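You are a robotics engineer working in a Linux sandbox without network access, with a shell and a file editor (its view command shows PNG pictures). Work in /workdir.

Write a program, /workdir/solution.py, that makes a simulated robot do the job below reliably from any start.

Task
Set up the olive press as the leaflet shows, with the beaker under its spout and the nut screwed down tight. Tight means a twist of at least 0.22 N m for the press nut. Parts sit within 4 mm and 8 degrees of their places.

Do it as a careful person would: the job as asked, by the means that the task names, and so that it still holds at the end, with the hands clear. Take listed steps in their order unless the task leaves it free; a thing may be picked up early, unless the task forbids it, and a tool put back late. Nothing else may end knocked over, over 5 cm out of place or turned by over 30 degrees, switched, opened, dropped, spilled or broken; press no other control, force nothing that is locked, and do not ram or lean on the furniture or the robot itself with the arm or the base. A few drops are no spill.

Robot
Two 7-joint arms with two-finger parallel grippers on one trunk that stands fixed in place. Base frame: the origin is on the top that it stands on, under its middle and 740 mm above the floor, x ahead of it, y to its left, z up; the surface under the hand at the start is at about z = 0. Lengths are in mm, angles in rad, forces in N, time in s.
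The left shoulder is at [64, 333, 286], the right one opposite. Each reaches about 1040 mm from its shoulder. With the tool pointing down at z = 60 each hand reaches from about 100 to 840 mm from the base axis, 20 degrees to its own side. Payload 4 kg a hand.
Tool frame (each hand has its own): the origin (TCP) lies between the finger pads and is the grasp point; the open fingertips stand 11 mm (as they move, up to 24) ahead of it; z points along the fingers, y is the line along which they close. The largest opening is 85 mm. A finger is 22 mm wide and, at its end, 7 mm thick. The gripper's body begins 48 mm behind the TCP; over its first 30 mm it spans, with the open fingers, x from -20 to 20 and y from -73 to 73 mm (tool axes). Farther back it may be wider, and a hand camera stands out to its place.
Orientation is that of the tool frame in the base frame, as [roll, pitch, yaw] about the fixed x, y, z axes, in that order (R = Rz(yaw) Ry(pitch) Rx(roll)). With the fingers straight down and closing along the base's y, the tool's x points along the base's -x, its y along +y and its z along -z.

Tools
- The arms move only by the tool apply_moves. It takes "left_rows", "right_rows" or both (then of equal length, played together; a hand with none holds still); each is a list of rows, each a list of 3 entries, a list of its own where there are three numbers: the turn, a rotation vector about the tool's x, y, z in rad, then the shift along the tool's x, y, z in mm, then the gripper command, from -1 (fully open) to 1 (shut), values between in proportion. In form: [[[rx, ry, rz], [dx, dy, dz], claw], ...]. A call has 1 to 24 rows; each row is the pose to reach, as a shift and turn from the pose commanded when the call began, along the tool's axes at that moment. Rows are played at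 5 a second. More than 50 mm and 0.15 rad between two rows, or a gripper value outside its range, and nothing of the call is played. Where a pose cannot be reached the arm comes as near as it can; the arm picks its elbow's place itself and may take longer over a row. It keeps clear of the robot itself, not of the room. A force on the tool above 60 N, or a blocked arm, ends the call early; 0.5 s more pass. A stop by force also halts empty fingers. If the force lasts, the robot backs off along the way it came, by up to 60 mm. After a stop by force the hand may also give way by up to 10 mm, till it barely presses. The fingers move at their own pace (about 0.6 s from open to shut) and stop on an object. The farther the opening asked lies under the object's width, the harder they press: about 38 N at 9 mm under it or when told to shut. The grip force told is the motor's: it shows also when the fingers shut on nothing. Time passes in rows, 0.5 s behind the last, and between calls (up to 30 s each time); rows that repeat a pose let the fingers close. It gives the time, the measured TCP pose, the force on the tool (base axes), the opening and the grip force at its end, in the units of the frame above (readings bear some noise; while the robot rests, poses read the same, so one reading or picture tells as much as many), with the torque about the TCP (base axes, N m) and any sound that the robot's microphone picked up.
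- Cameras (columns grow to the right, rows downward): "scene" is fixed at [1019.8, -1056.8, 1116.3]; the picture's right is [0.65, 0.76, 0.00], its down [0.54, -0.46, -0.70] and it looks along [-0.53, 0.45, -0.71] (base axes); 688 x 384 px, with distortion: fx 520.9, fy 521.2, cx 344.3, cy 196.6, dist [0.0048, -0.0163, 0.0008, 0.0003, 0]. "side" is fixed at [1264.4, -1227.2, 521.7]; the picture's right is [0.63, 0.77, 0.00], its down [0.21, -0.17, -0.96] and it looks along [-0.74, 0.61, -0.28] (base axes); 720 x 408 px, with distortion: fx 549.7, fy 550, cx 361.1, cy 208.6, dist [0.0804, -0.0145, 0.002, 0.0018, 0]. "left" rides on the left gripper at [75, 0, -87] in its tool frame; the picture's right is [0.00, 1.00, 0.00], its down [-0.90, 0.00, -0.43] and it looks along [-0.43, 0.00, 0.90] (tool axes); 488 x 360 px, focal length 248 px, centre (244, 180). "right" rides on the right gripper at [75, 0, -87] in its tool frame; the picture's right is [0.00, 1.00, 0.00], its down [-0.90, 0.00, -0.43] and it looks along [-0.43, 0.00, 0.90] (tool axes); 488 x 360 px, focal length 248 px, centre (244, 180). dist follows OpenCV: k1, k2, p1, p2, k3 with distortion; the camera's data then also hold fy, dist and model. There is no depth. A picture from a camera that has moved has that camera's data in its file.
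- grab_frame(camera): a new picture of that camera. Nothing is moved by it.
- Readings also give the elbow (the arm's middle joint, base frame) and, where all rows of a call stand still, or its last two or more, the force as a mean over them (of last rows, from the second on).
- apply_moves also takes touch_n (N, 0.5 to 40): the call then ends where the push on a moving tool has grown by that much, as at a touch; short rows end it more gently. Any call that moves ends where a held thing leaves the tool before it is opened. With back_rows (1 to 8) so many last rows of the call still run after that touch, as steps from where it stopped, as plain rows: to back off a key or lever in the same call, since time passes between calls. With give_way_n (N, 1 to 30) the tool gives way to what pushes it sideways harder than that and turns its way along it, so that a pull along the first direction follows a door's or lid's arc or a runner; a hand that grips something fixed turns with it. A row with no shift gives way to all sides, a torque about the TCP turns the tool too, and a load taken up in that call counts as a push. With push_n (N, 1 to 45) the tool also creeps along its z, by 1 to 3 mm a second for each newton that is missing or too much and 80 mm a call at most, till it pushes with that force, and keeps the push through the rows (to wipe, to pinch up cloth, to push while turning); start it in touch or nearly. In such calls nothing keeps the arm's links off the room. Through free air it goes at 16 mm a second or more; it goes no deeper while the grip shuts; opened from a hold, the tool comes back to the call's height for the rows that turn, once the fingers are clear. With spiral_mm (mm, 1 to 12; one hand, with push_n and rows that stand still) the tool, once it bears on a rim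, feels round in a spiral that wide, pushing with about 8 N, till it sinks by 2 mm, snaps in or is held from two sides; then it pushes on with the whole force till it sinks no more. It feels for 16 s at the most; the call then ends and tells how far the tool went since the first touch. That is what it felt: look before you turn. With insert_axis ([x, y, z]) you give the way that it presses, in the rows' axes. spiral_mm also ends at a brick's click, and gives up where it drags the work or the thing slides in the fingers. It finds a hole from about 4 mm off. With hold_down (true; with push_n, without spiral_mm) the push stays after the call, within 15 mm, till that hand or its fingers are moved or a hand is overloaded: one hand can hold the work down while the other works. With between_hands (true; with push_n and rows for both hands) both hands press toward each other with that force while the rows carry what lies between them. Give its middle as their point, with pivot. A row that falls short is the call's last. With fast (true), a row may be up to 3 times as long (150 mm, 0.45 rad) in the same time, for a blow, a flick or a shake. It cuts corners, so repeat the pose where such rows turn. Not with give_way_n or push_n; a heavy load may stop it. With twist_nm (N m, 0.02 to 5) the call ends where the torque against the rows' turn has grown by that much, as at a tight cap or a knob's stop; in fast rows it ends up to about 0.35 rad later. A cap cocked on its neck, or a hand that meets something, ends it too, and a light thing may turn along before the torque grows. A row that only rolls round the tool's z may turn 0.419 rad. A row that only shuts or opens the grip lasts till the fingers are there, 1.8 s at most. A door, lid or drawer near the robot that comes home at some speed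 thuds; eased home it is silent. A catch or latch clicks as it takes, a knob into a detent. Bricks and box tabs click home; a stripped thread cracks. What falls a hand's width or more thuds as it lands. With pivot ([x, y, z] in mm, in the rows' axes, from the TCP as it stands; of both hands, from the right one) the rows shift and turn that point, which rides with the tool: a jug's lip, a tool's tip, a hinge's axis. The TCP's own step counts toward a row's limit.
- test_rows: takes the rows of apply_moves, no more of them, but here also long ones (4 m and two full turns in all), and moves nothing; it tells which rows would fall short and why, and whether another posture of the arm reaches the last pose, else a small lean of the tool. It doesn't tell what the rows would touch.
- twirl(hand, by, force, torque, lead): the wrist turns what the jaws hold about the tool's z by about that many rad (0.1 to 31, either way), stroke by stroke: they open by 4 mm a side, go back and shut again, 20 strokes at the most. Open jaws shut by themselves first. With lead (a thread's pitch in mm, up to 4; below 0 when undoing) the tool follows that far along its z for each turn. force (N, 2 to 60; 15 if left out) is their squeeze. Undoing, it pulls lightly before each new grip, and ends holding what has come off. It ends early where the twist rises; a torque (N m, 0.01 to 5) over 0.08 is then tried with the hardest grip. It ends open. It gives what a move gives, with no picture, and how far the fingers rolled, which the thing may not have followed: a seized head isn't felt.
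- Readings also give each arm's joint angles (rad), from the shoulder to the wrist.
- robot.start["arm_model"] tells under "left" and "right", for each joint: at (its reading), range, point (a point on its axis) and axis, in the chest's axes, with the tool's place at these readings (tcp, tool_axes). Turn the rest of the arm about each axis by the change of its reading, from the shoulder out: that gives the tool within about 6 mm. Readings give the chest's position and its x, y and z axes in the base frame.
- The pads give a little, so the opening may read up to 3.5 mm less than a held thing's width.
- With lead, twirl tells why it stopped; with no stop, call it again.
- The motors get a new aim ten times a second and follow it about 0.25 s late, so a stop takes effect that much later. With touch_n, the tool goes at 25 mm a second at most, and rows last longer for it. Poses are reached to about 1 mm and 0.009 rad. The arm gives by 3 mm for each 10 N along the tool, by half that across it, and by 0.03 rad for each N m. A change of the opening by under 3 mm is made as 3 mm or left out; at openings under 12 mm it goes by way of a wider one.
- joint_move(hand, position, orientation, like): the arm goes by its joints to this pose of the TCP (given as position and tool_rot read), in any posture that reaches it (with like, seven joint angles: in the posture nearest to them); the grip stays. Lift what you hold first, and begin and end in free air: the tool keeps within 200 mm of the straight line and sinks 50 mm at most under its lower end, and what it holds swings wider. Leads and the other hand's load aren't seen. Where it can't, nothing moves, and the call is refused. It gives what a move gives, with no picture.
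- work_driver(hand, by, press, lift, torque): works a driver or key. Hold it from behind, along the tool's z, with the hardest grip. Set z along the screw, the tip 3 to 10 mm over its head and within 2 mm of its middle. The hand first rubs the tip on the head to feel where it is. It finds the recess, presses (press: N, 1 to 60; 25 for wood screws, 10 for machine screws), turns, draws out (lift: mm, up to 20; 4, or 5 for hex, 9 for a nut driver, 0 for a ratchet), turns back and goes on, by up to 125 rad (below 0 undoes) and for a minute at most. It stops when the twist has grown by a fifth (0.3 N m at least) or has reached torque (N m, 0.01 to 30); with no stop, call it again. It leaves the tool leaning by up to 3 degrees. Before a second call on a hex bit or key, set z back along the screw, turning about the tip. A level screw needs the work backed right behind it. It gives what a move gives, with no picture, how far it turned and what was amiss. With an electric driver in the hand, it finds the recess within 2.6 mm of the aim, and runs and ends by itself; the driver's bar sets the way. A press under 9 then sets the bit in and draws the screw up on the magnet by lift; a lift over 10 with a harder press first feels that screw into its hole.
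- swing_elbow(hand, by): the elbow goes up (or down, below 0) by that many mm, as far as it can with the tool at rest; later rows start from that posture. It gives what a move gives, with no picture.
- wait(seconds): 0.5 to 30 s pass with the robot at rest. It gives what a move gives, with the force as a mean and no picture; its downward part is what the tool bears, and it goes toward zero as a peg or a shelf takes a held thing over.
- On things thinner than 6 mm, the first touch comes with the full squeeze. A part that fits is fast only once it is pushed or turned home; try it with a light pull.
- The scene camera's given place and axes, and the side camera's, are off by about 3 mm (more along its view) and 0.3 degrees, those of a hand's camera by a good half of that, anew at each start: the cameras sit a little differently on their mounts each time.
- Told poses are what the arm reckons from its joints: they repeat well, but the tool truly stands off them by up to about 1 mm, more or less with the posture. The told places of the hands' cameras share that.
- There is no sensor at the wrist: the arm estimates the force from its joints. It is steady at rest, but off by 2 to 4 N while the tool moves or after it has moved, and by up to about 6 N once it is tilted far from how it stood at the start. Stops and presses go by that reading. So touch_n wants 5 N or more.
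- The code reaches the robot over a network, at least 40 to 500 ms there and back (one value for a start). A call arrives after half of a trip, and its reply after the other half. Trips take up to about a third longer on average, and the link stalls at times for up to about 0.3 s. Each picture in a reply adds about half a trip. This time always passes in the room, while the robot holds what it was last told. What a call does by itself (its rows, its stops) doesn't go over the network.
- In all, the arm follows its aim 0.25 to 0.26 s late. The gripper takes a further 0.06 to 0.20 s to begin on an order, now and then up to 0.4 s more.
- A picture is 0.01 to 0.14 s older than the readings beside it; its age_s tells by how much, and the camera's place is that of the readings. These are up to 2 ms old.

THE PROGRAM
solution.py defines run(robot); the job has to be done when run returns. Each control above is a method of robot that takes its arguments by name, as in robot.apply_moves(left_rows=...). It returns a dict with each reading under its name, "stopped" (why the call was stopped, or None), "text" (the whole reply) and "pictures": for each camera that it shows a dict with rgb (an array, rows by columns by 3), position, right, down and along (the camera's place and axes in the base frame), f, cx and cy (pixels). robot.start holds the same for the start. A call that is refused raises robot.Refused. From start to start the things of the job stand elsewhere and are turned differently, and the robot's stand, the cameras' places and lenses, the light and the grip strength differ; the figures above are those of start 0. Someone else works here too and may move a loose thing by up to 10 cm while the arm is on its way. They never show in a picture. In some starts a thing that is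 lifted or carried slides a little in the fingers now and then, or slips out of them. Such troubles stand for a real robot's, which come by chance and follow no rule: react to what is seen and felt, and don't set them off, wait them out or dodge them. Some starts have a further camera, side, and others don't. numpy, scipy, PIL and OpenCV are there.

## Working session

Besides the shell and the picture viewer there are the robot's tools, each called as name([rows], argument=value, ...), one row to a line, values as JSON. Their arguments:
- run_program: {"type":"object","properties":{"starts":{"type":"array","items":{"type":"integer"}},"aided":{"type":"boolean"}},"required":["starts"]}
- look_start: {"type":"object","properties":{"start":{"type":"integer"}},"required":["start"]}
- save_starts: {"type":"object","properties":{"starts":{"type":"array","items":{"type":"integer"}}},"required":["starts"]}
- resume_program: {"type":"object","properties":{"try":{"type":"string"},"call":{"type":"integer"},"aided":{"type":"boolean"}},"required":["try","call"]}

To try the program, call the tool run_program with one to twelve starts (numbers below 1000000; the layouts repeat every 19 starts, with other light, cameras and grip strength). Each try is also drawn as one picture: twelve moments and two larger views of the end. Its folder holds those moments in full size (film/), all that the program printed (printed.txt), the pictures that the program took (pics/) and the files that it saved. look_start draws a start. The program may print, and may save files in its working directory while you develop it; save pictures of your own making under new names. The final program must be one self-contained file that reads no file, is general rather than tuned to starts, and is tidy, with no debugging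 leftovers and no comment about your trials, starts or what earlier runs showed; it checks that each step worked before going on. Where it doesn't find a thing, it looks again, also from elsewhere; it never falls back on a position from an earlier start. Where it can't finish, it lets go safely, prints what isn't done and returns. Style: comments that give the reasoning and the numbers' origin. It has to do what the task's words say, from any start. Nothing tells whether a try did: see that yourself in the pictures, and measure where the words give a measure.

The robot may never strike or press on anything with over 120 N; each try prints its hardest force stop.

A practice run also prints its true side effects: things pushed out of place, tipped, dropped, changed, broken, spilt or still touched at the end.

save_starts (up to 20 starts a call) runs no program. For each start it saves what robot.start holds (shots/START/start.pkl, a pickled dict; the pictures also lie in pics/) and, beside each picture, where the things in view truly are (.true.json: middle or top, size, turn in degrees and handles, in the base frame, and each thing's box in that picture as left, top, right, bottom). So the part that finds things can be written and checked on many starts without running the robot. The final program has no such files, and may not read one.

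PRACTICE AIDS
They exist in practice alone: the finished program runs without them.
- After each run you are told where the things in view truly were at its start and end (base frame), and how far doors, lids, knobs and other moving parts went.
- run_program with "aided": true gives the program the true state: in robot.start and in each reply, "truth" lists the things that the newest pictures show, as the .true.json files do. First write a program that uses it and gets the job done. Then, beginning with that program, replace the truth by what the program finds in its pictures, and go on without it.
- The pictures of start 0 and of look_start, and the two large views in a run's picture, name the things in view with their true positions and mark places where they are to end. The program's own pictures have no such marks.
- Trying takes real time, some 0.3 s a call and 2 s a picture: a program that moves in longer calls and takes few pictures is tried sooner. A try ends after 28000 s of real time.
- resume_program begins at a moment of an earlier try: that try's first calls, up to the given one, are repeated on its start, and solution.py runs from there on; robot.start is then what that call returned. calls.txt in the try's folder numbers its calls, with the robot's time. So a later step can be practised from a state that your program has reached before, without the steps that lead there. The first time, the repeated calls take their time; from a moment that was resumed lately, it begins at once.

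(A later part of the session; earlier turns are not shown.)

View /workdir/v/s103b.png

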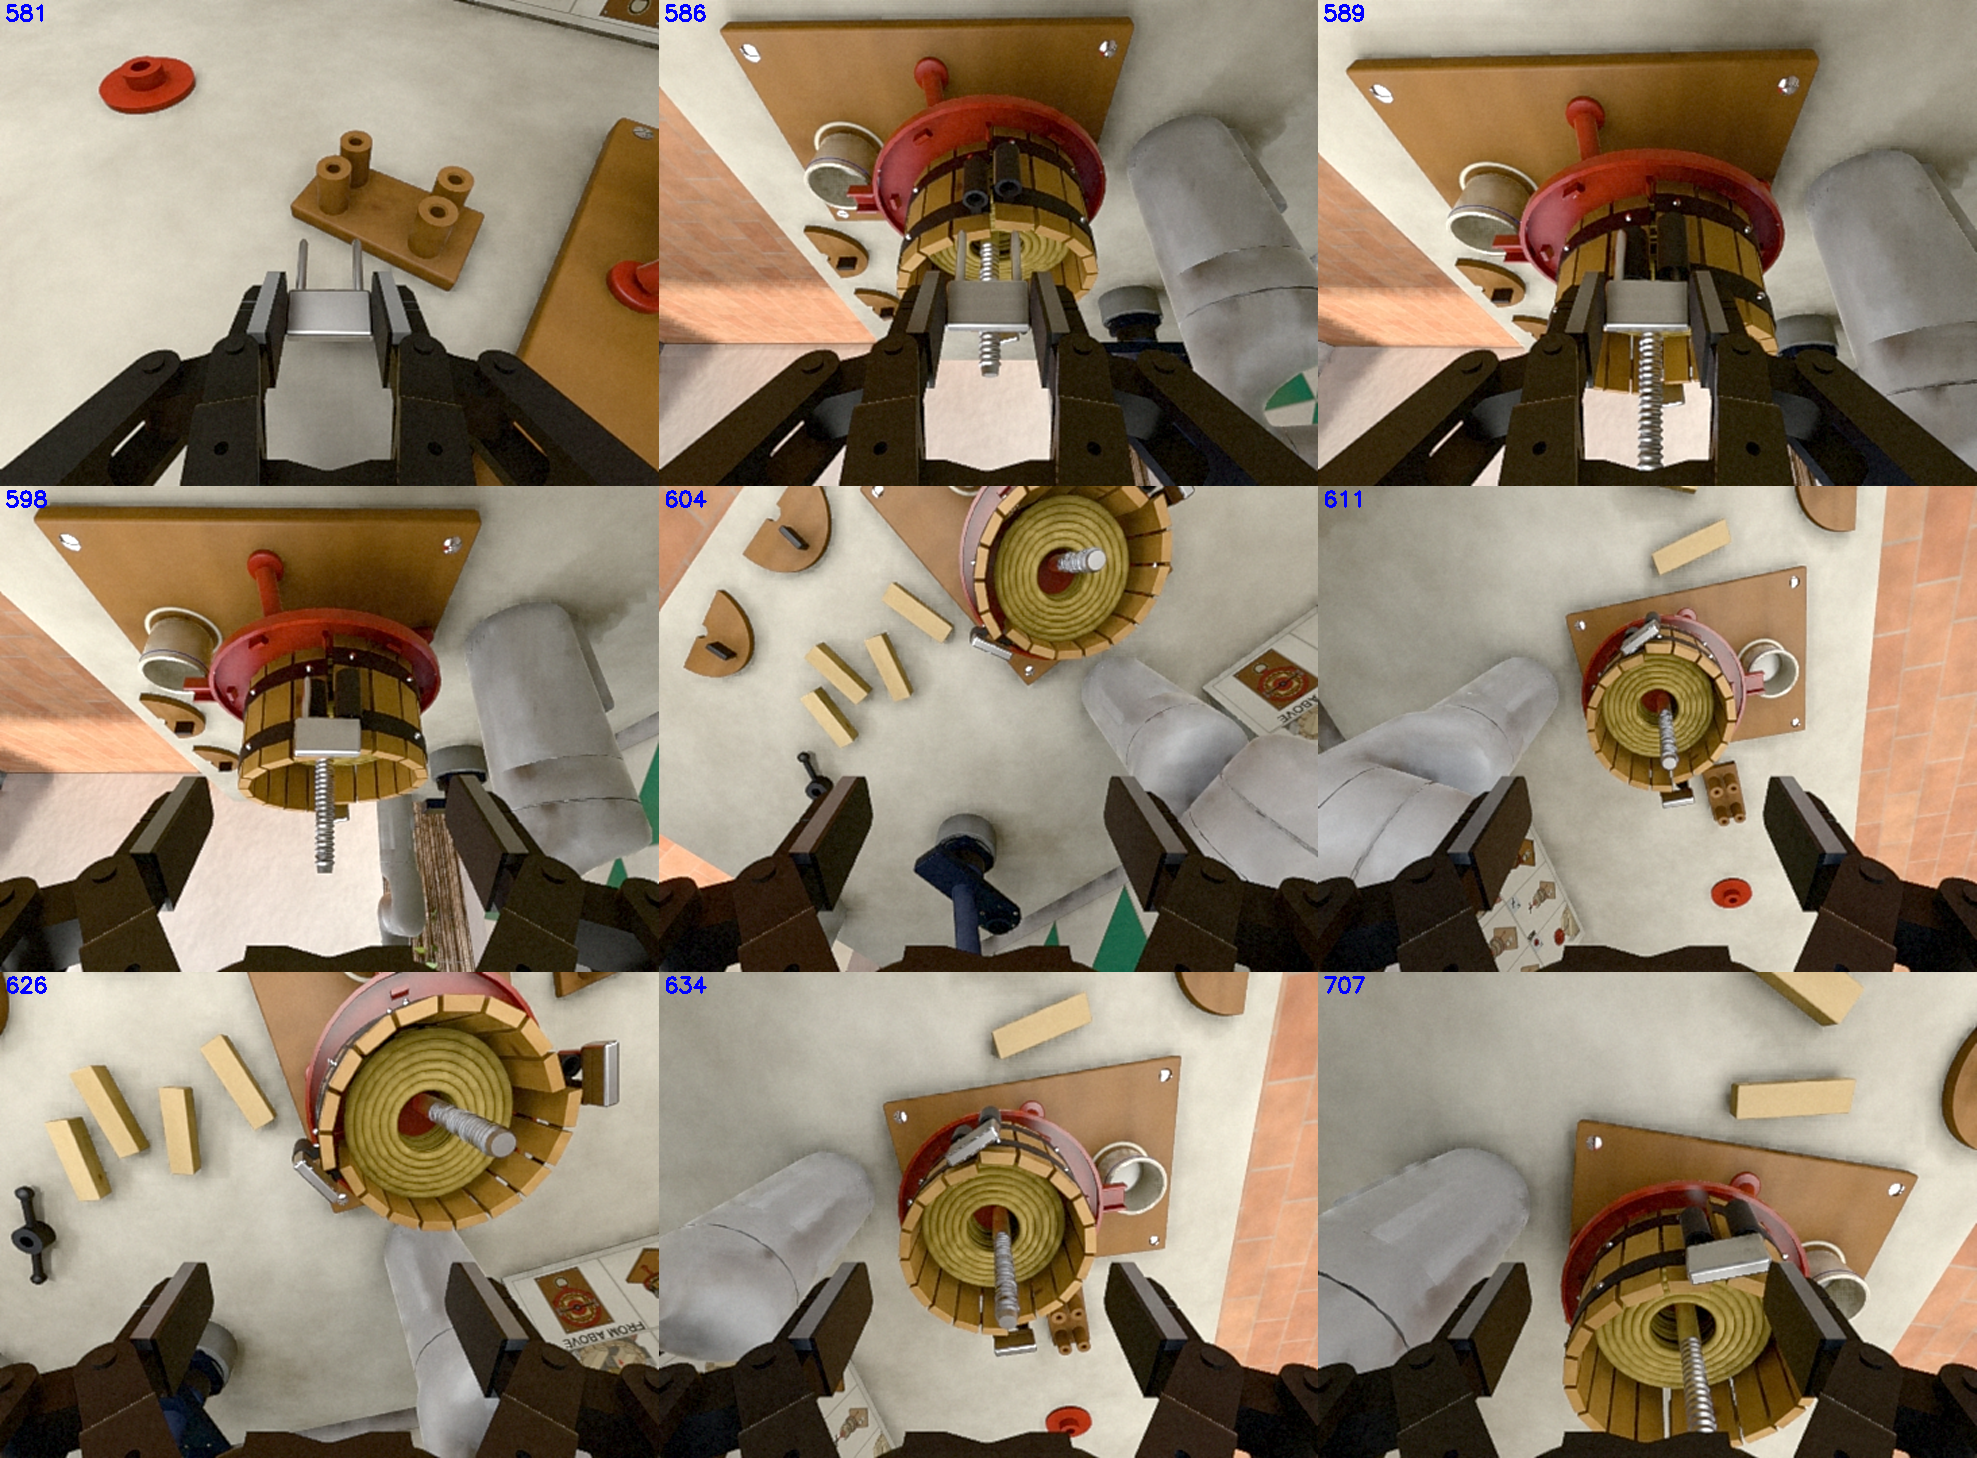

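```bash
cd /workdir; ls; wc -l src/*.py solution.py; diff solution.py solution_038.py && echo same
```

```text
dev
mk.py
pics
runs
shots
sol_old4.py
solution.py
solution_034.py
solution_036.py
solution_038.py
src
src_034
src_036
src_038
src_old1
src_old2
src_old3
src_old4
src_old5
src_old6
src_old7
start0
v
   327 src/a_geom.py
   299 src/b_vision.py
   187 src/c_arm.py
   244 src/d_scene.py
   157 src/e_grasp.py
   598 src/f_job.py
  1812 solution.py
  3624 total
same
```

```bash
cd /workdir; cat src/f_job.py
```

```text
# -------------------------------------------------------------------------------------------- job

# Seen from 400 mm, these points cover the table: each with the arm that looks at it.
SURVEY = [('left', 280, 120), ('left', 380, -80), ('left', 180, -80),
          ('right', 350, -420), ('right', 380, -680), ('right', 180, -680)]
PARKED = {'left': shift(350, 330, 400) @ pointing_down(0), 'right': shift(350, -740, 400) @ pointing_down(-55)}
HAND_POINTS = Mesh(hand_solids(hand_boxes(WIDEST)[[0, 2, 4, 6, 8, 9, 10]])).skin[::25]
MAT_ASIDE = 11.0    # so far off the middle a mat leaves room for a finger beside the spindle
NUT_SEAT = TRAY_FLOOR + 124     # the top of the thrust disc
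CRANK = 36.0        # at this radius the shut fingers fit between the nut's hub and the balls of its bar
TIGHT = 0.55        # N m: still over 0.22 if the force reads 4 N high and bears on the fingers' inner edge

# The leaflet's steps in their order: the parts, and their places over the middle of the tray's floor.
# The heights add up from the parts: mats 23, plates 12, blocks 24.
STEPS = [
    ('beaker', BEAKER, [shift(BEAKER_RING, 0, BOARD_TOP - TRAY_FLOOR)]),
    ('lower mat', MAT, [shift()]),
    ('upper mat', MAT, [shift(z=23)]),
    ('basket', BASKET, [turn('z', 180), shift()]),
    ('staples', STAPLE, [shift(0, y, LUG[2] - STAPLE_DEPTH) for y in (LUG[1], -LUG[1])]),
    ('half plates', PLATE, [shift(z=46) @ turn('z', angle) for angle in (180, 0)]),
    ('lower blocks', BLOCK, [shift(0, y, 58) for y in (31, -31)]),
    ('upper blocks', BLOCK, [turn('z', 90) @ shift(0, y, 82) for y in (31, -31)]),
    ('thrust disc', DISC, [shift(z=106)]),
    ('nut', NUT, [shift(z=SPINDLE_TOP - 6.5 - TRAY_FLOOR)])]     # the spindle's tip has no thread


@dataclass(eq=False)
class Place:
    step: int
    kind: Kind
    pose: np.ndarray
    thing: Thing = None     # what has been put there
    tries: int = 0

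    @property
    def period(self):
        return 0 if self.kind is NUT else self.kind.period

    @property
    def misfit(self):
        """By how much the worst point of the thing lies off. A turn counts as at least 1 mm for 2.3 degrees."""
        relative = inv(self.pose) @ self.thing.pose
        yaw = bearing(relative[:, 0])
        spin = round(yaw / self.period) * self.period if self.period else yaw
        points = self.kind.mesh.points
        # Heights are measured less well, and what a part lies on sees to them. With a staple it is the
        # other way round: the lugs see to its place, and it is its height that tells whether it is in.
        weights = {STAPLE: (0.6, 0.6, 0.8), BEAKER: (1, 1, 0.4)}.get(self.kind, (1, 1, 0.8))
        offsets = (moved(relative @ turn('z', -spin), points) - points) * weights
        return max(norm(offsets, axis=1).max(), abs(yaw - spin) / 2.3)

    @property
    def filled(self):
        """4 mm and 8 degrees are allowed, and a measurement from three sides errs by under 1 mm and 1 degree."""
        return self.thing is not None and self.misfit < (3.5 if self.tries > 2 else 3)

    def receive(self, thing):
        self.thing, thing.loose = thing, False


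class Job:
    def __init__(self, robot):
        self.robot, self.scene = robot, Scene()
        self.arms = {name: Arm(robot, name) for name in ('right', 'left')}
        self.arm = self.arms['right']   # the one at work
        self.plan = None                # the carry under way
        self.misses = Counter()         # how often an arm has failed with a grasp
        self.fumbles = 0                # failed grasps in a row at a part that has fallen
        self.places = []
        self.tight = False
        self.headings = itertools.cycle((0, 35, -35))   # each new look gets past the fingers another way

    @property
    def press(self):
        return self.scene.all(PRESS)[0].pose

    # ---------------------------------------------------------------------------- getting about

    def route(self, arm, start, end, thing=None, held=None):
        """A part is carried low, so that it has not far to fall if it slips."""
        if thing is None:
            return arm.route(start, end, HAND_POINTS, self.scene.cloud()[::6], LOWEST)
        body = np.vstack([HAND_POINTS, moved(held, thing.kind.mesh.skin[::12])])
        return arm.route(start, end, body, self.scene.cloud(thing)[::6], 25)

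    def park(self, arm):
        if apart(arm.pose, PARKED[arm.name])[0] > 20:
            arm.travel(self.route(arm, arm.pose, PARKED[arm.name]))

    def use(self, arm):
        """Only one arm at a time is over the parts."""
        for other in self.arms.values():
            if other is not arm:
                self.park(other)
        self.arm = arm

    def reaches(self, arm, end, *onward):
        """Sets that arm to work, and tells whether it can get to end and along the legs after that."""
        self.use(arm)
        return arm.can_follow(self.route(arm, arm.pose, end), *onward)

    def withdraw(self):
        arm = self.arm
        above = self.route(arm, arm.pose, arm.pose)[0]
        if not arm.move([above], pace=15):      # close to the robot, the arm may not be let straight up
            arm.go([shift(15) @ above], pace=5, touch_n=2 * TOUCH)
        arm.grip(WIDEST)

    def view(self, name, point, distance, heading=0, lean=0):
        """A list with a picture of point, empty if that arm cannot get there. heading counts from its reach."""
        arm, point = self.arms[name], np.array(point, float)
        reach, cloud = turn('z', bearing(point - arm.shoulder)), self.scene.cloud()
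        for outward in 0, 12, 24:   # close to its own base an arm has to look in from the side
            attitude = reach @ turn('y', outward) @ pointing_down(heading, lean)
            poses = (viewing(point, distance + back, attitude) for back in itertools.count(0, 20))
            pose = next(pose for pose in poses if room(pose, WIDEST, cloud) > 15)
            if self.reaches(arm, pose):
                arm.travel(self.route(arm, arm.pose, pose))
                return [arm.picture()]
        return []

    # ---------------------------------------------------------------------------------- looking

    def prepare(self):
        """Finds the press, and learns from it and from the fingers how each camera sits."""
        for arm in self.arms.values():
            arm.grip(WIDEST)
            arm.mount = calibrate([arm.picture()])[0]
        for name, x, y in SURVEY[3:] + SURVEY[:3]:
            self.scene.discover(PRESS, self.view(name, (x, y, 0), 400))
            if not self.scene.lacks(PRESS):
                break
        else:
            raise Setback('the press was not found')
        press, = self.scene.all(PRESS)
        # Errors of the mount turn with the hand, so views from all round tell them from the press's.
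        views = {'right': [(-120, 0), (0, 0), (120, 0)], 'left': [(130, -15), (0, 25), (-130, -15)]}
        for name, arm in self.arms.items():
            tray = moved(press.pose, np.array([20, 0, TRAY_FLOOR]))
            pictures = sum((self.view(name, tray, 330, *view) for view in views[name]), [])
            mount, seen, share = calibrate(pictures, press.pose)
            if share < SURE:
                raise Setback(f'the {name} camera did not make out the press')
            if name == 'right':
                press.pose = shift(*seen[:2, 3]) @ turn('z', bearing(seen[:, 0]))
            arm.mount, arm.offset = mount, shift(*(press.pose - seen)[:3, 3])
            arm.pose = arm.offset @ arm.pose
        self.places = [Place(step, kind, press.pose @ shift(z=TRAY_FLOOR) @ pose)
                       for step, (_, kind, poses) in enumerate(STEPS) for pose in poses]
        pictures = []
        for _ in range(3):
            self.scene.things = [press]     # until the leaflet is known, its drawings may pass for parts
            pictures += self.survey()
            self.scene.review(pictures)
            if not any(map(self.scene.lacks, STOCK)):
                break

    def survey(self):
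        """Pictures of the table, and one toward the back for the leaflet and what stands close before it."""
        heading = next(self.headings)
        pictures = sum((self.view(name, (x, y, 0), 400, heading) for name, x, y in SURVEY), [])
        return pictures + self.view('right', (100, -640, 80), 340, 75 + heading / 2, -15)

    def lacking(self):
        return [kind for kind in STOCK if kind is not LEAFLET and self.scene.lacks(kind)]

    def surround(self, point, distance):
        """Pictures of point from three sides, by the other arm too if the one at work does not get there."""
        pictures, headings = [], next(self.headings) + np.array([-100, 0, 100])
        for name in sorted(self.arms, key=lambda name: name != self.arm.name):
            if len(pictures) < 2:
                pictures += sum((self.view(name, point, distance, heading) for heading in headings), [])
        return pictures

    def hunt(self, pictures):
        """Seeks the lacking parts: upright ones in these pictures, others with a close look at what may be one."""
        self.scene.review(pictures)
        for kind in self.lacking():
            for spot in self.scene.suspects(kind, pictures)[:3] if pictures and kind is not REST else []:
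                closer = self.surround(spot, kind.close)
                if closer and self.scene.identify(kind, spot, closer):
                    break

    def search(self):
        """Looks round where a lacking part was last, or else under the hand, and then all over the table."""
        spot = next((self.scene.last[kind] for kind in self.lacking() if kind in self.scene.last), self.arm.pose[:3, 3])
        self.hunt(self.surround((*spot[:2], 30), 330))
        if self.lacking():
            self.hunt(self.survey())

    def reclaim(self, place):
        """Looks whether a part that is nowhere to be seen has got into the place, which hides much of it."""
        kind, poses = place.kind, [place.pose]
        if kind is STAPLE:      # with only 10 mm of its legs in the lugs, it leans by 25 degrees
            poses += [place.pose @ shift(z=STAPLE_DEPTH) @ turn('x', lean) @ shift(z=-10) for lean in (-25, 25)]
        guesses = [Thing(kind, pose) for pose in poses]
        thing = self.scene.adopt(guesses, self.surround(guesses[0].middle, kind.close))
        if thing and tilt(thing.pose) < 5:
            place.receive(thing)

    def inspect(self, place, pictures, fresh):
        """Measures the part at place, from two more sides if it seems amiss. Tells whether it is there."""
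        thing, expected, spread = place.thing, place.thing.pose, [(1, 1, 0.4, 0.4, 0.4, 1), (5, 5, 2.5, 2.5, 2.5, 5)]
        thing.pose, share = self.scene.sight(thing, pictures, spread, 0.2 if fresh else 0.5, track)
        thing.settle()
        least = SURE if thing.kind is BASKET else PROVEN    # the basket's hoops hide some of its edges
        if share is None and not fresh or share and share > least and place.misfit < 2.2:
            return True
        thing.pose = expected
        pictures = sum((self.view('right', thing.middle, 300, heading) for heading in (-60, 60)), pictures)
        thing.pose, share = self.scene.sight(thing, pictures, spread, 0.2, track)
        thing.settle()
        if not share or share < least:
            print(f'Setback: the {thing.kind.name} is not where it was put.')
            self.scene.lose(thing)
            place.thing = None
        return place.thing is not None

    # ------------------------------------------------------------------------ picking and placing

    def choose(self, things, goals):
        """The best plan that an arm can follow, if there is one."""
        if not goals or self.fumbles > 1 and things[0].astray:
            return None
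        options = plans(self.scene, self.arms.values(), things, goals)
        for plan in sorted(options, key=lambda plan: 1.5 * self.misses[plan.arm, plan.grasp] - plan.merit)[:30]:
            carry = self.route(plan.arm, plan.pick, plan.place, plan.thing, inv(plan.pick) @ plan.thing.pose)
            if self.reaches(plan.arm, plan.pick, [shift(-4) @ pose for pose in carry]):     # 4 mm to spare
                return plan
        return None

    def sidestep(self, thing, pose):
        """The shift that takes a thing at pose out from under the spout, which overhangs the beaker by 13 mm."""
        under = thing.kind is BEAKER and apart(pose, self.press @ shift(BEAKER_RING, 0, BOARD_TOP))[0] < 30
        return shift(*22 * under * self.press[:3, 0])

    def take(self, plan):
        arm, thing = plan.arm, plan.thing
        arm.travel(self.route(arm, arm.pose, plan.clear(plan.pick))[:-1])
        planned, space = thing.pose, room(plan.pick, plan.opening, self.scene.cloud(thing))
        self.scene.review([arm.picture()])
        if (thing not in self.scene.things or apart(thing.pose, planned)[0] > 6
                or room(plan.pick, plan.opening, self.scene.cloud(thing)) < min(space - 3, 1)):
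            raise Setback(f'the {thing.kind.name} or something near it has been moved')
        self.plan, pick = plan, plan.pick
        arm.grip(plan.opening)
        ready = plan.clear(pick)
        arm.go([shift(z=arm.pose[2, 3] - ready[2, 3]) @ ready, ready, pick], pace=5, touch_n=TOUCH)
        arm.grip(0)
        if arm.opening < EMPTY or abs(arm.opening - plan.grasp.width) > 6:
            self.scene.lose(thing)
            raise Setback(f'the fingers did not close on the {thing.kind.name}')
        plan.origin, plan.held, self.fumbles = thing.pose @ plan.spin, inv(plan.grasp.tool), 0
        outside = self.sidestep(thing, plan.origin) @ pick
        arm.go([shift(z=3) @ pick, shift(z=3) @ outside, shift(z=30) @ outside], pace=6, touch_n=2 * TOUCH)

    def holding(self):
        return self.plan is not None and self.plan.held is not None and self.arm.opening > EMPTY

    def check_load(self):
        """Measures how the part sits in the fingers. Returns the tool pose that puts it at its goal."""
        arm, plan, thing = self.arm, self.plan, self.plan.thing
        picture = arm.picture()
        if not self.holding():
            raise Setback(f'the {thing.kind.name} is not in the fingers')
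        # One picture tells distance poorly, so the fit is left only the ways in which a part can move in
        # the fingers: it may sink, and it may swing between the pads by as much as it hangs beside them.
        pads = shift(*(arm.pose @ shift(z=tip_ahead(arm.opening) - 8))[:3, 3]) @ turn('z', bearing(arm.pose[:, 1]))
        thing.pose = arm.pose @ plan.held
        swing = 1 + norm(thing.middle[:2] - pads[:2, 3]) / 6
        thing.pose, share = track(thing.kind.mesh, thing.pose, [picture],
                                  [(0.4, 0.4, 0.5, 0.7, 0.7, 0.7), (0.6, 0.4, 4, swing, 0.8 * swing, 3)],
                                  self.scene.others(thing), pads)
        if share < SURE:
            raise Setback(f'the {thing.kind.name} does not sit in the fingers as it should')
< truncated lines 278-320 >
...      arm.move([shift(z=-3) @ tool], pace=3, touch_n=TOUCH)
        self.let_go(pose)

    def push(self, thing, gap, strokes):
        """Makes the best of the strokes (start, end, bonus) against thing. Tells whether an arm could."""
        cloud = self.scene.cloud(thing)
        cloud = cloud[norm(cloud[:, :2] - thing.middle[:2], axis=1) < 380]
        options = []
        for start, end, bonus in strokes:
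            space = min(room(start, gap, cloud), room(end, gap, cloud), 4)
            for arm in self.arms.values() if space > -1 else []:
                ease = min(arm.ease(start), arm.ease(end), 15)
                options.append((space + ease / 3 + bonus + (arm is self.arm), arm, start, end))
        for _, arm, start, end in sorted(options, key=lambda option: -option[0])[:20]:
            if self.reaches(arm, start, [end]):
                break
        else:
            return False
        arm.travel(self.route(arm, arm.pose, start)[:-1])
        arm.grip(gap)
        arm.go([start], pace=5, touch_n=TOUCH)
        arm.move([end], pace=1.5, touch_n=12)
        arm.go([start, shift(z=30) @ start], pace=6)
        self.withdraw()
        return True

    def centre_mat(self, place):
        """Pushes the mat home with the edges of both fingers, which leave it no way to roll off."""
        mat, gap = place.thing, 24
        way = (mat.pose - place.pose)[:3, 3]
        aside = shift(*place.pose[:3, 3]) @ turn('z', bearing(way))
        # The arm gives by 1 mm. At this height a leaning finger stays above the rim of the tray.
        rim = aside @ shift(np.sqrt(57 ** 2 - (gap / 2) ** 2) - 1, 0, 16)
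        back = shift(*aside[:3, 0] * (norm(way[:2]) + 5))
        ends = [rim @ pointing_down(heading, lean) @ shift(11 if heading == 0 else -11, 0, -tip_ahead(gap))
                for heading, lean in ((0, 0), (0, -15), (180, 15), (180, 30))]
        pushed = self.push(mat, gap, [(back @ end, end, 0) for end in ends])
        mat.pose = place.pose if pushed else mat.pose
        return pushed

    def nudge(self, thing, spot):
        """Pushes a part that no grasp gets at by some 45 mm with the shut fingers, if it may be toward spot."""
        points, strokes = moved(thing.pose, thing.kind.mesh.skin), []
        wanted = bearing(spot[:3, 3] - thing.middle)
        for way, heading, lean in itertools.product(range(-90, 91, 30), (-90, 0, 90, 180), (-30, 0, 30)):
            frame = shift(*thing.middle) @ turn('z', wanted + way)
            start = pinch(frame @ shift(moved(inv(frame), points)[:, 0].min() - 15, 0, -2), heading, lean, 0).tool
            if room(start, 0, points) > 1:
                strokes.append((start, shift(*50 * frame[:3, 0]) @ start, -abs(way) / 45))
        self.fumbles = 0
        if points[:, 2].min() < TRAY_FLOOR / 2:     # up in the press it would shove what has been built
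            self.push(thing, 0, strokes)

    # ------------------------------------------------------------------------------------ steps

    def goals(self, place):
        """The poses at which a part for that place may be let go."""
        pose = place.pose
        if place.kind is STAPLE:    # its legs have under 2 mm of play in the lugs, so it goes where they are
            mouths = np.array([LUG, LUG]) * [[1, 1, 1], [1, -1, 1]]
            lugs = np.vstack([moved(half.pose, mouths) for half in self.scene.all(BASKET)])
            one, other = lugs[np.argsort(norm(lugs - pose[:3, 3], axis=1))[:2]]
            # Halves that are 3 mm out of line would turn it by 7 degrees. The play makes up for all but 3.
            skew = np.clip(wrap(2 * (bearing(one - other) - bearing(pose[:, 0]))) / 2, -3, 3)
            pose = shift(*(one + other)[:2] / 2, pose[2, 3]) @ turn('z', bearing(pose[:, 0]) + skew)
        goals = alike(pose, place.period)
        if place.kind is MAT:       # it must clear the tray's two ribs, and leave the hand room behind it for the push
            away = pose[:3, 3] - self.arms['right'].shoulder
            return [goal @ shift(MAT_ASIDE) for goal in goals
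                    if abs(goal[:, 0] @ pose[:, 1]) < 0.3 and goal[:3, 0] @ away > 0]
        if place.kind is NUT:       # the wrist has to have the first turn of it in hand
            return [goal for goal in goals
                    if all(arm.posture(goal @ GRASPS[NUT][0].tool)[2] > 0 for arm in self.arms.values())]
        return goals

    def free_spots(self, thing):
        """Three bare spots of the table: toward the press, where both arms reach, but rather not beyond it."""
        spots = np.mgrid[240:420:20, -720:240:20].reshape(2, -1).T
        space = cdist(spots, self.scene.cloud(thing if thing.astray else None)[::6, :2]).min(1)
        halfway = (thing.pose + self.press)[:2, 3] / 2
        beyond = (spots[:, 1] > self.press[1, 3]) != (thing.middle[1] > self.press[1, 3])
        merits = np.minimum(space, thing.kind.mesh.radius + 50) - norm(spots - halfway, axis=1) / 12 - 25 * beyond
        for _ in range(3):
            best = spots[np.argmax(merits)]
            merits[norm(spots - best, axis=1) < 90] = -np.inf
            yield shift(*best)

    def layings(self, thing, spots, goals):
        """Sets of poses at which a part may be let go on the table, the most useful ones first."""
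        kind = thing.kind
        rest = UPWARD if kind is STAPLE else shift()    # a staple is laid flat

        def laid(spot, *attitudes):
            centred = [shift(*-moved(attitude, kind.mesh.middle)) @ attitude for attitude in attitudes]
            return [goal @ shift(z=-kind.mesh.foot(pose)) @ pose for goal in alike(spot, 30) for pose in centred]

        for spot in spots:
            yield [pose for pose in laid(spot, rest)
                   if not goals or any(plans(self.scene, self.arms.values(), [Thing(kind, pose)], goals))]
        # The hand turns a part by some 120 degrees at most. Let go on its edge, a flat part topples the
        # rest of the way, while a tall one that stands on its head has to be laid on its side first.
        for angle in (15, 30, 90) if kind in (BEAKER, BASKET) else (15, 30, 45, 60, 75):
            yield laid(spots[0], *(turn('y', angle) @ turn('z', spin) @ rest for spin in (0, 90, 180, 270)))
        yield laid(spots[0], thing.pose)

    def relocate(self, thing, goals=None):
        """Stands a part up on a bare spot, turned so that it can go on to the goals, or else just moves it."""
        spots = list(self.free_spots(thing))
        plan = next(filter(None, (self.choose([thing], poses) for poses in self.layings(thing, spots, goals))), None)
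        if plan:
            self.take(plan)
            self.put_aside(plan.goal)
        else:
            self.nudge(thing, spots[0])
        self.scene.lose(thing)
        self.search()

    def fill(self, place):
        """Does the next thing that the place needs: clears it, centres its mat or brings a part to it."""
        kind, middle = place.kind, moved(place.pose, place.kind.mesh.middle)
        strays = sorted((thing for thing in self.scene.things if thing.astray), key=lambda thing: -thing.middle[2])
        fitting = [thing for thing in strays if thing.kind is kind and not place.thing]
        hindering = [thing for thing in strays if thing not in fitting
                     and norm(thing.middle - middle) < thing.kind.mesh.radius + kind.mesh.radius]
        if hindering:
            self.relocate(hindering[0])
        elif place.thing is None:   # one that has fallen goes first, as it may lie on the others
            self.bring(fitting[:1] or [thing for thing in self.scene.all(kind) if thing.loose], place)
        elif not (kind is MAT and self.centre_mat(place)):
            self.bring([place.thing], place)

    def bring(self, things, place):
        """Carries one of the things to the place, or if no grasp will do for that, to where one will."""
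        if not things:
            raise Setback(f'no {place.kind.name} is in sight')
        goals = self.goals(place)
        plan = self.choose(things, goals)
        if not plan:
            self.relocate(things[0], goals)
            return
        self.take(plan)
        self.set_down()
        place.receive(plan.thing)
        pose = plan.goal
        if place.kind is NUT and self.holding():    # a part of a turn under a light push starts it on the thread
            self.arm.move([self.arm.pose @ turn('z', angle) for angle in (75, 150)], push_n=6)
            pose = shift(*pose[:3, 3]) @ turn('z', bearing((self.arm.pose @ plan.held)[:, 0]))
        self.let_go(pose)

    def free_hand(self, place=None):
        """Leaves the hand open and above the parts, whatever it was at. Tells whether a part has fallen."""
        plan = self.plan
        fell = plan is not None and plan.held is not None and not self.holding()
        if self.holding():
            self.misses[plan.arm, plan.grasp] += 1
            self.put_aside(plan.origin)
        elif fell:
            self.misses[plan.arm, plan.grasp] += 0.3    # it may have been chance
            self.arm.grip(plan.grasp.release)           # in case it still hangs on a finger
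            last = plan.thing.pose = self.arm.pose @ plan.held
            if place and norm((last - place.pose)[:2, 3]) < 20:     # it may well have dropped into its place
                place.receive(plan.thing)
                plan.thing.pose = shift(*last[:2, 3], place.pose[2, 3]) @ turn('z', bearing(last[:, 0]))
            else:
                self.scene.lose(plan.thing)
        elif plan:
            self.misses[plan.arm, plan.grasp] += 2
            if plan.thing.astray:       # perhaps it does not lie as it seemed to
                self.scene.lose(plan.thing)
                self.fumbles += 1
            self.arm.grip(max(plan.opening, self.arm.opening + 4))
            self.arm.move([plan.clear(self.arm.pose)], pace=5)
        self.plan = None
        self.withdraw()
        return fell

    def take_stock(self, place, amiss):
        """Sees what has come of a try at the place, and looks for whatever has gone astray."""
        fell = amiss and self.free_hand(place)
        for other in self.places:
            if other.thing not in self.scene.things:
                other.thing = None
        pictures = [self.arm.picture()]
        top = max((other.step for other in self.places if other.thing), default=0)
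        for other in self.places:
            # Someone may move the beaker, and a part that falls may knock that or what lies uppermost in the press.
            if other.thing and (other.step in (0, place.step) or fell and other.step == top):
                amiss |= not self.inspect(other, pictures, other is place or fell)
        if amiss:
            self.search()
            if place.thing is None and self.scene.lacks(place.kind):
                self.reclaim(place)

    def attempt(self, action, *arguments):
        """Tells whether the action went through."""
        try:
            action(*arguments)
        except (Setback, self.robot.Refused) as setback:
            print(f'Setback: {setback}.')
            return False
        return True

    def assemble(self):
        """Works at the first place that is not seen to be filled, until there is none."""
        while place := next((place for place in self.places if not place.filled), None):
            if place.tries == 12:
                raise Setback(f'the {place.kind.name} could not be brought to its place')
            place.tries += 1
            amiss = not self.attempt(self.fill, place)
            if not (self.attempt(self.take_stock, place, amiss) or self.attempt(self.take_stock, place, True)):
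                raise Setback('the hand cannot get clear')

    def mind_beaker(self):
        """Looks at the beaker, which stands free beside all the work, and puts it back if it has been moved."""
        self.inspect(self.places[0], [], True)
        self.assemble()

    def tighten(self, place):
        """Winds the nut down by its bar with the shut fingers, until it bears a twist of TIGHT."""
        arm, nut, spindle = self.arms['right'], place.thing, shift(*self.press[:2, 3], NUT_SEAT + 4 + tip_ahead(0))
        attitude = pointing_down(bearing(spindle[:3, 3] - arm.shoulder))

        def at(angle):
            return spindle @ turn('z', angle) @ shift(CRANK) @ turn('z', -angle) @ attitude

        angle = bearing(nut.pose[:, 0]) + 90
        if not self.reaches(arm, at(angle), [at(angle - step) for step in range(30, 720, 30)]):
            raise Setback('the arm cannot go round the spindle')
        arm.travel(self.route(arm, arm.pose, at(angle))[:-1])
        arm.grip(0)
        arm.go([at(angle)], pace=4, touch_n=TOUCH)
        unloaded, twist = arm.force, 0
        for _ in range(4):
            # The thread's lead is 2 mm, so the 11 mm down to the disc take under six turns.
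            if arm.move([at(angle - step) for step in np.arange(7.5, 7 * 360, 7.5)], pace=10, touch_n=12):
                break
            # A stop may be a false alarm. The arm gives 1 mm to 2 N, so a firm nut answers this with 25 N.
            angle = bearing((arm.pose - spindle)[:, 3])
            arm.move([at(angle - 12), at(angle - 24)], pace=2)
            arm.read(self.robot.wait(seconds=1))
            twist = np.cross((arm.pose - spindle)[:3, 3], arm.force - unloaded)[2] / 1000
            angle = bearing((arm.pose - spindle)[:, 3])
            if twist > TIGHT:
                break
        arm.move([at(angle + 20), at(angle + 40)], pace=6)
        self.withdraw()
        # The fingers' edge met the bar some 25 degrees ahead of their middle.
        nut.pose = shift(*spindle[:2, 3], NUT_SEAT) @ turn('z', angle - 25)
        pictures = self.surround(nut.middle, 200)
        spreads = [(0.5, 0.5, 0.5, 0.5, 0.5, 4), (0.5, 0.5, 5, 1, 1, 12)]
        nut.pose, share = self.scene.sight(nut, pictures, spreads, 0.2, track)
        if twist < TIGHT or not share or share < SURE or nut.pose[2, 3] > NUT_SEAT + 3:
            raise Setback('the nut did not come down tight on the disc')
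        place.pose, self.tight = nut.pose, True

    def finish(self):
        self.free_hand()
        for arm in self.arms.values():
            self.park(arm)


def run(robot):
    job = Job(robot)
    try:
        job.prepare()
        job.assemble()
        job.mind_beaker()
        job.tighten(job.places[-1])
        job.mind_beaker()
        print('The press is set up and its nut is tight.')
    except (Setback, robot.Refused) as setback:
        undone = [name for step, (name, _, poses) in enumerate(STEPS)
                  if sum(place.step == step and place.filled for place in job.places) < len(poses)]
        undone += [] if job.tight else ['tightening']
        print(f'Stopped: {setback}. Not done: {", ".join(undone) or "the last look at the beaker"}.')
    try:
        job.finish()
    except (Setback, robot.Refused) as setback:
        print(f'The arms are not parked: {setback}.')
```

```bash
cd /workdir; sed -n 270,325p src/f_job.py; ls runs | tail -8; cat runs/038_start103/printed.txt | head -50
```

```text
        pads = shift(*(arm.pose @ shift(z=tip_ahead(arm.opening) - 8))[:3, 3]) @ turn('z', bearing(arm.pose[:, 1]))
        thing.pose = arm.pose @ plan.held
        swing = 1 + norm(thing.middle[:2] - pads[:2, 3]) / 6
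        thing.pose, share = track(thing.kind.mesh, thing.pose, [picture],
                                  [(0.4, 0.4, 0.5, 0.7, 0.7, 0.7), (0.6, 0.4, 4, swing, 0.8 * swing, 3)],
                                  self.scene.others(thing), pads)
        if share < SURE:
            raise Setback(f'the {thing.kind.name} does not sit in the fingers as it should')
        plan.held = inv(arm.pose) @ thing.pose
        tool, cloud = plan.goal @ inv(plan.held), self.scene.cloud(thing)
        if room(tool, plan.grasp.release, cloud) < min(0, room(plan.place, plan.grasp.release, cloud) - 2):
            raise Setback(f'the {thing.kind.name} has slid too far for the hand to get in with it')
        return tool

    def set_down(self):
        """Brings the part to its goal, with a look at it first, one high above that and one just before it lands."""
        arm, plan, thing = self.arm, self.plan, self.plan.thing
        self.check_load()
        outside = self.sidestep(thing, plan.goal)
        arm.travel(self.route(arm, arm.pose, outside @ plan.goal @ inv(plan.held), thing, plan.held)[:-1], pace=30)
        # If it catches, it is tried to either side along the pads, where its place is the least sure.
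        for aside in 0, 2.5, -2.5:
            aside = shift(*aside * np.cross(arm.pose[:3, 1], [0, 0, 1]))
            tool = aside @ self.check_load()
            descent = [shift(z=z) @ outside @ tool for z in (arm.pose[2, 3] - tool[2, 3], 4)]
            if arm.move(descent + [shift(z=4) @ tool], pace=4, touch_n=TOUCH):
                tool = aside @ self.check_load()
                arm.move([shift(z=0.5) @ tool], pace=1, touch_n=TOUCH)      # no push: under it the mats may skid
            if arm.pose[2, 3] < tool[2, 3] + 3.5 or not self.holding():
                return
            arm.go([shift(z=8) @ arm.pose], pace=4)
        raise Setback(f'the {thing.kind.name} catches on something')

    def let_go(self, pose):
        """Leaves the part, which is taken to lie at pose."""
        arm, plan = self.arm, self.plan
        arm.grip(max(plan.grasp.release, arm.opening + 4))
        plan.thing.pose, self.plan = pose, None
        arm.move([plan.clear(arm.pose)], pace=5)
        self.withdraw()

    def put_aside(self, pose):
        """Lowers the part till it touches down at about pose, and leaves it there."""
        arm, plan, thing = self.arm, self.plan, self.plan.thing
        tool = pose @ inv(plan.held)
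        if min(room(tool, plan.grasp.release, self.scene.cloud(thing)), arm.ease(tool)) < 0:
            tool = pose @ plan.grasp.tool   # it has slid too far in the fingers to make up for that
        outside = self.sidestep(thing, arm.pose @ plan.held)
        arm.move([outside @ arm.pose], pace=4, touch_n=TOUCH)
        arm.travel(self.route(arm, arm.pose, tool, thing, plan.held)[:-1], pace=30)
        arm.move([shift(z=-3) @ tool], pace=3, touch_n=TOUCH)
        self.let_go(pose)

    def push(self, thing, gap, strokes):
        """Makes the best of the strokes (start, end, bonus) against thing. Tells whether an arm could."""
        cloud = self.scene.cloud(thing)
037_start96
037_start97
038_start100
038_start101
038_start102
038_start103
038_start98
038_start99
Setback: the right arm did not arrive (stopped in row 8 (right hand): the held thing left the tool; the commanded pose is now the measured one).
Setback: the staple is not where it was put.
Setback: the right arm did not arrive (None).
Setback: no staple is in sight.
Setback: no staple is in sight.
Setback: the left arm did not arrive (stopped in row 13 (left hand): the force on the tool changed by as much as was asked; the commanded pose now lies on the row's line, as far along as the tool got).
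Setback: no staple is in sight.
Setback: no staple is in sight.
Setback: no staple is in sight.
Setback: no staple is in sight.
Setback: no staple is in sight.
Setback: no staple is in sight.
Setback: no staple is in sight.
Stopped: the staple could not be brought to its place. Not done: staples, half plates, lower blocks, upper blocks, thrust disc, nut, tightening.
```

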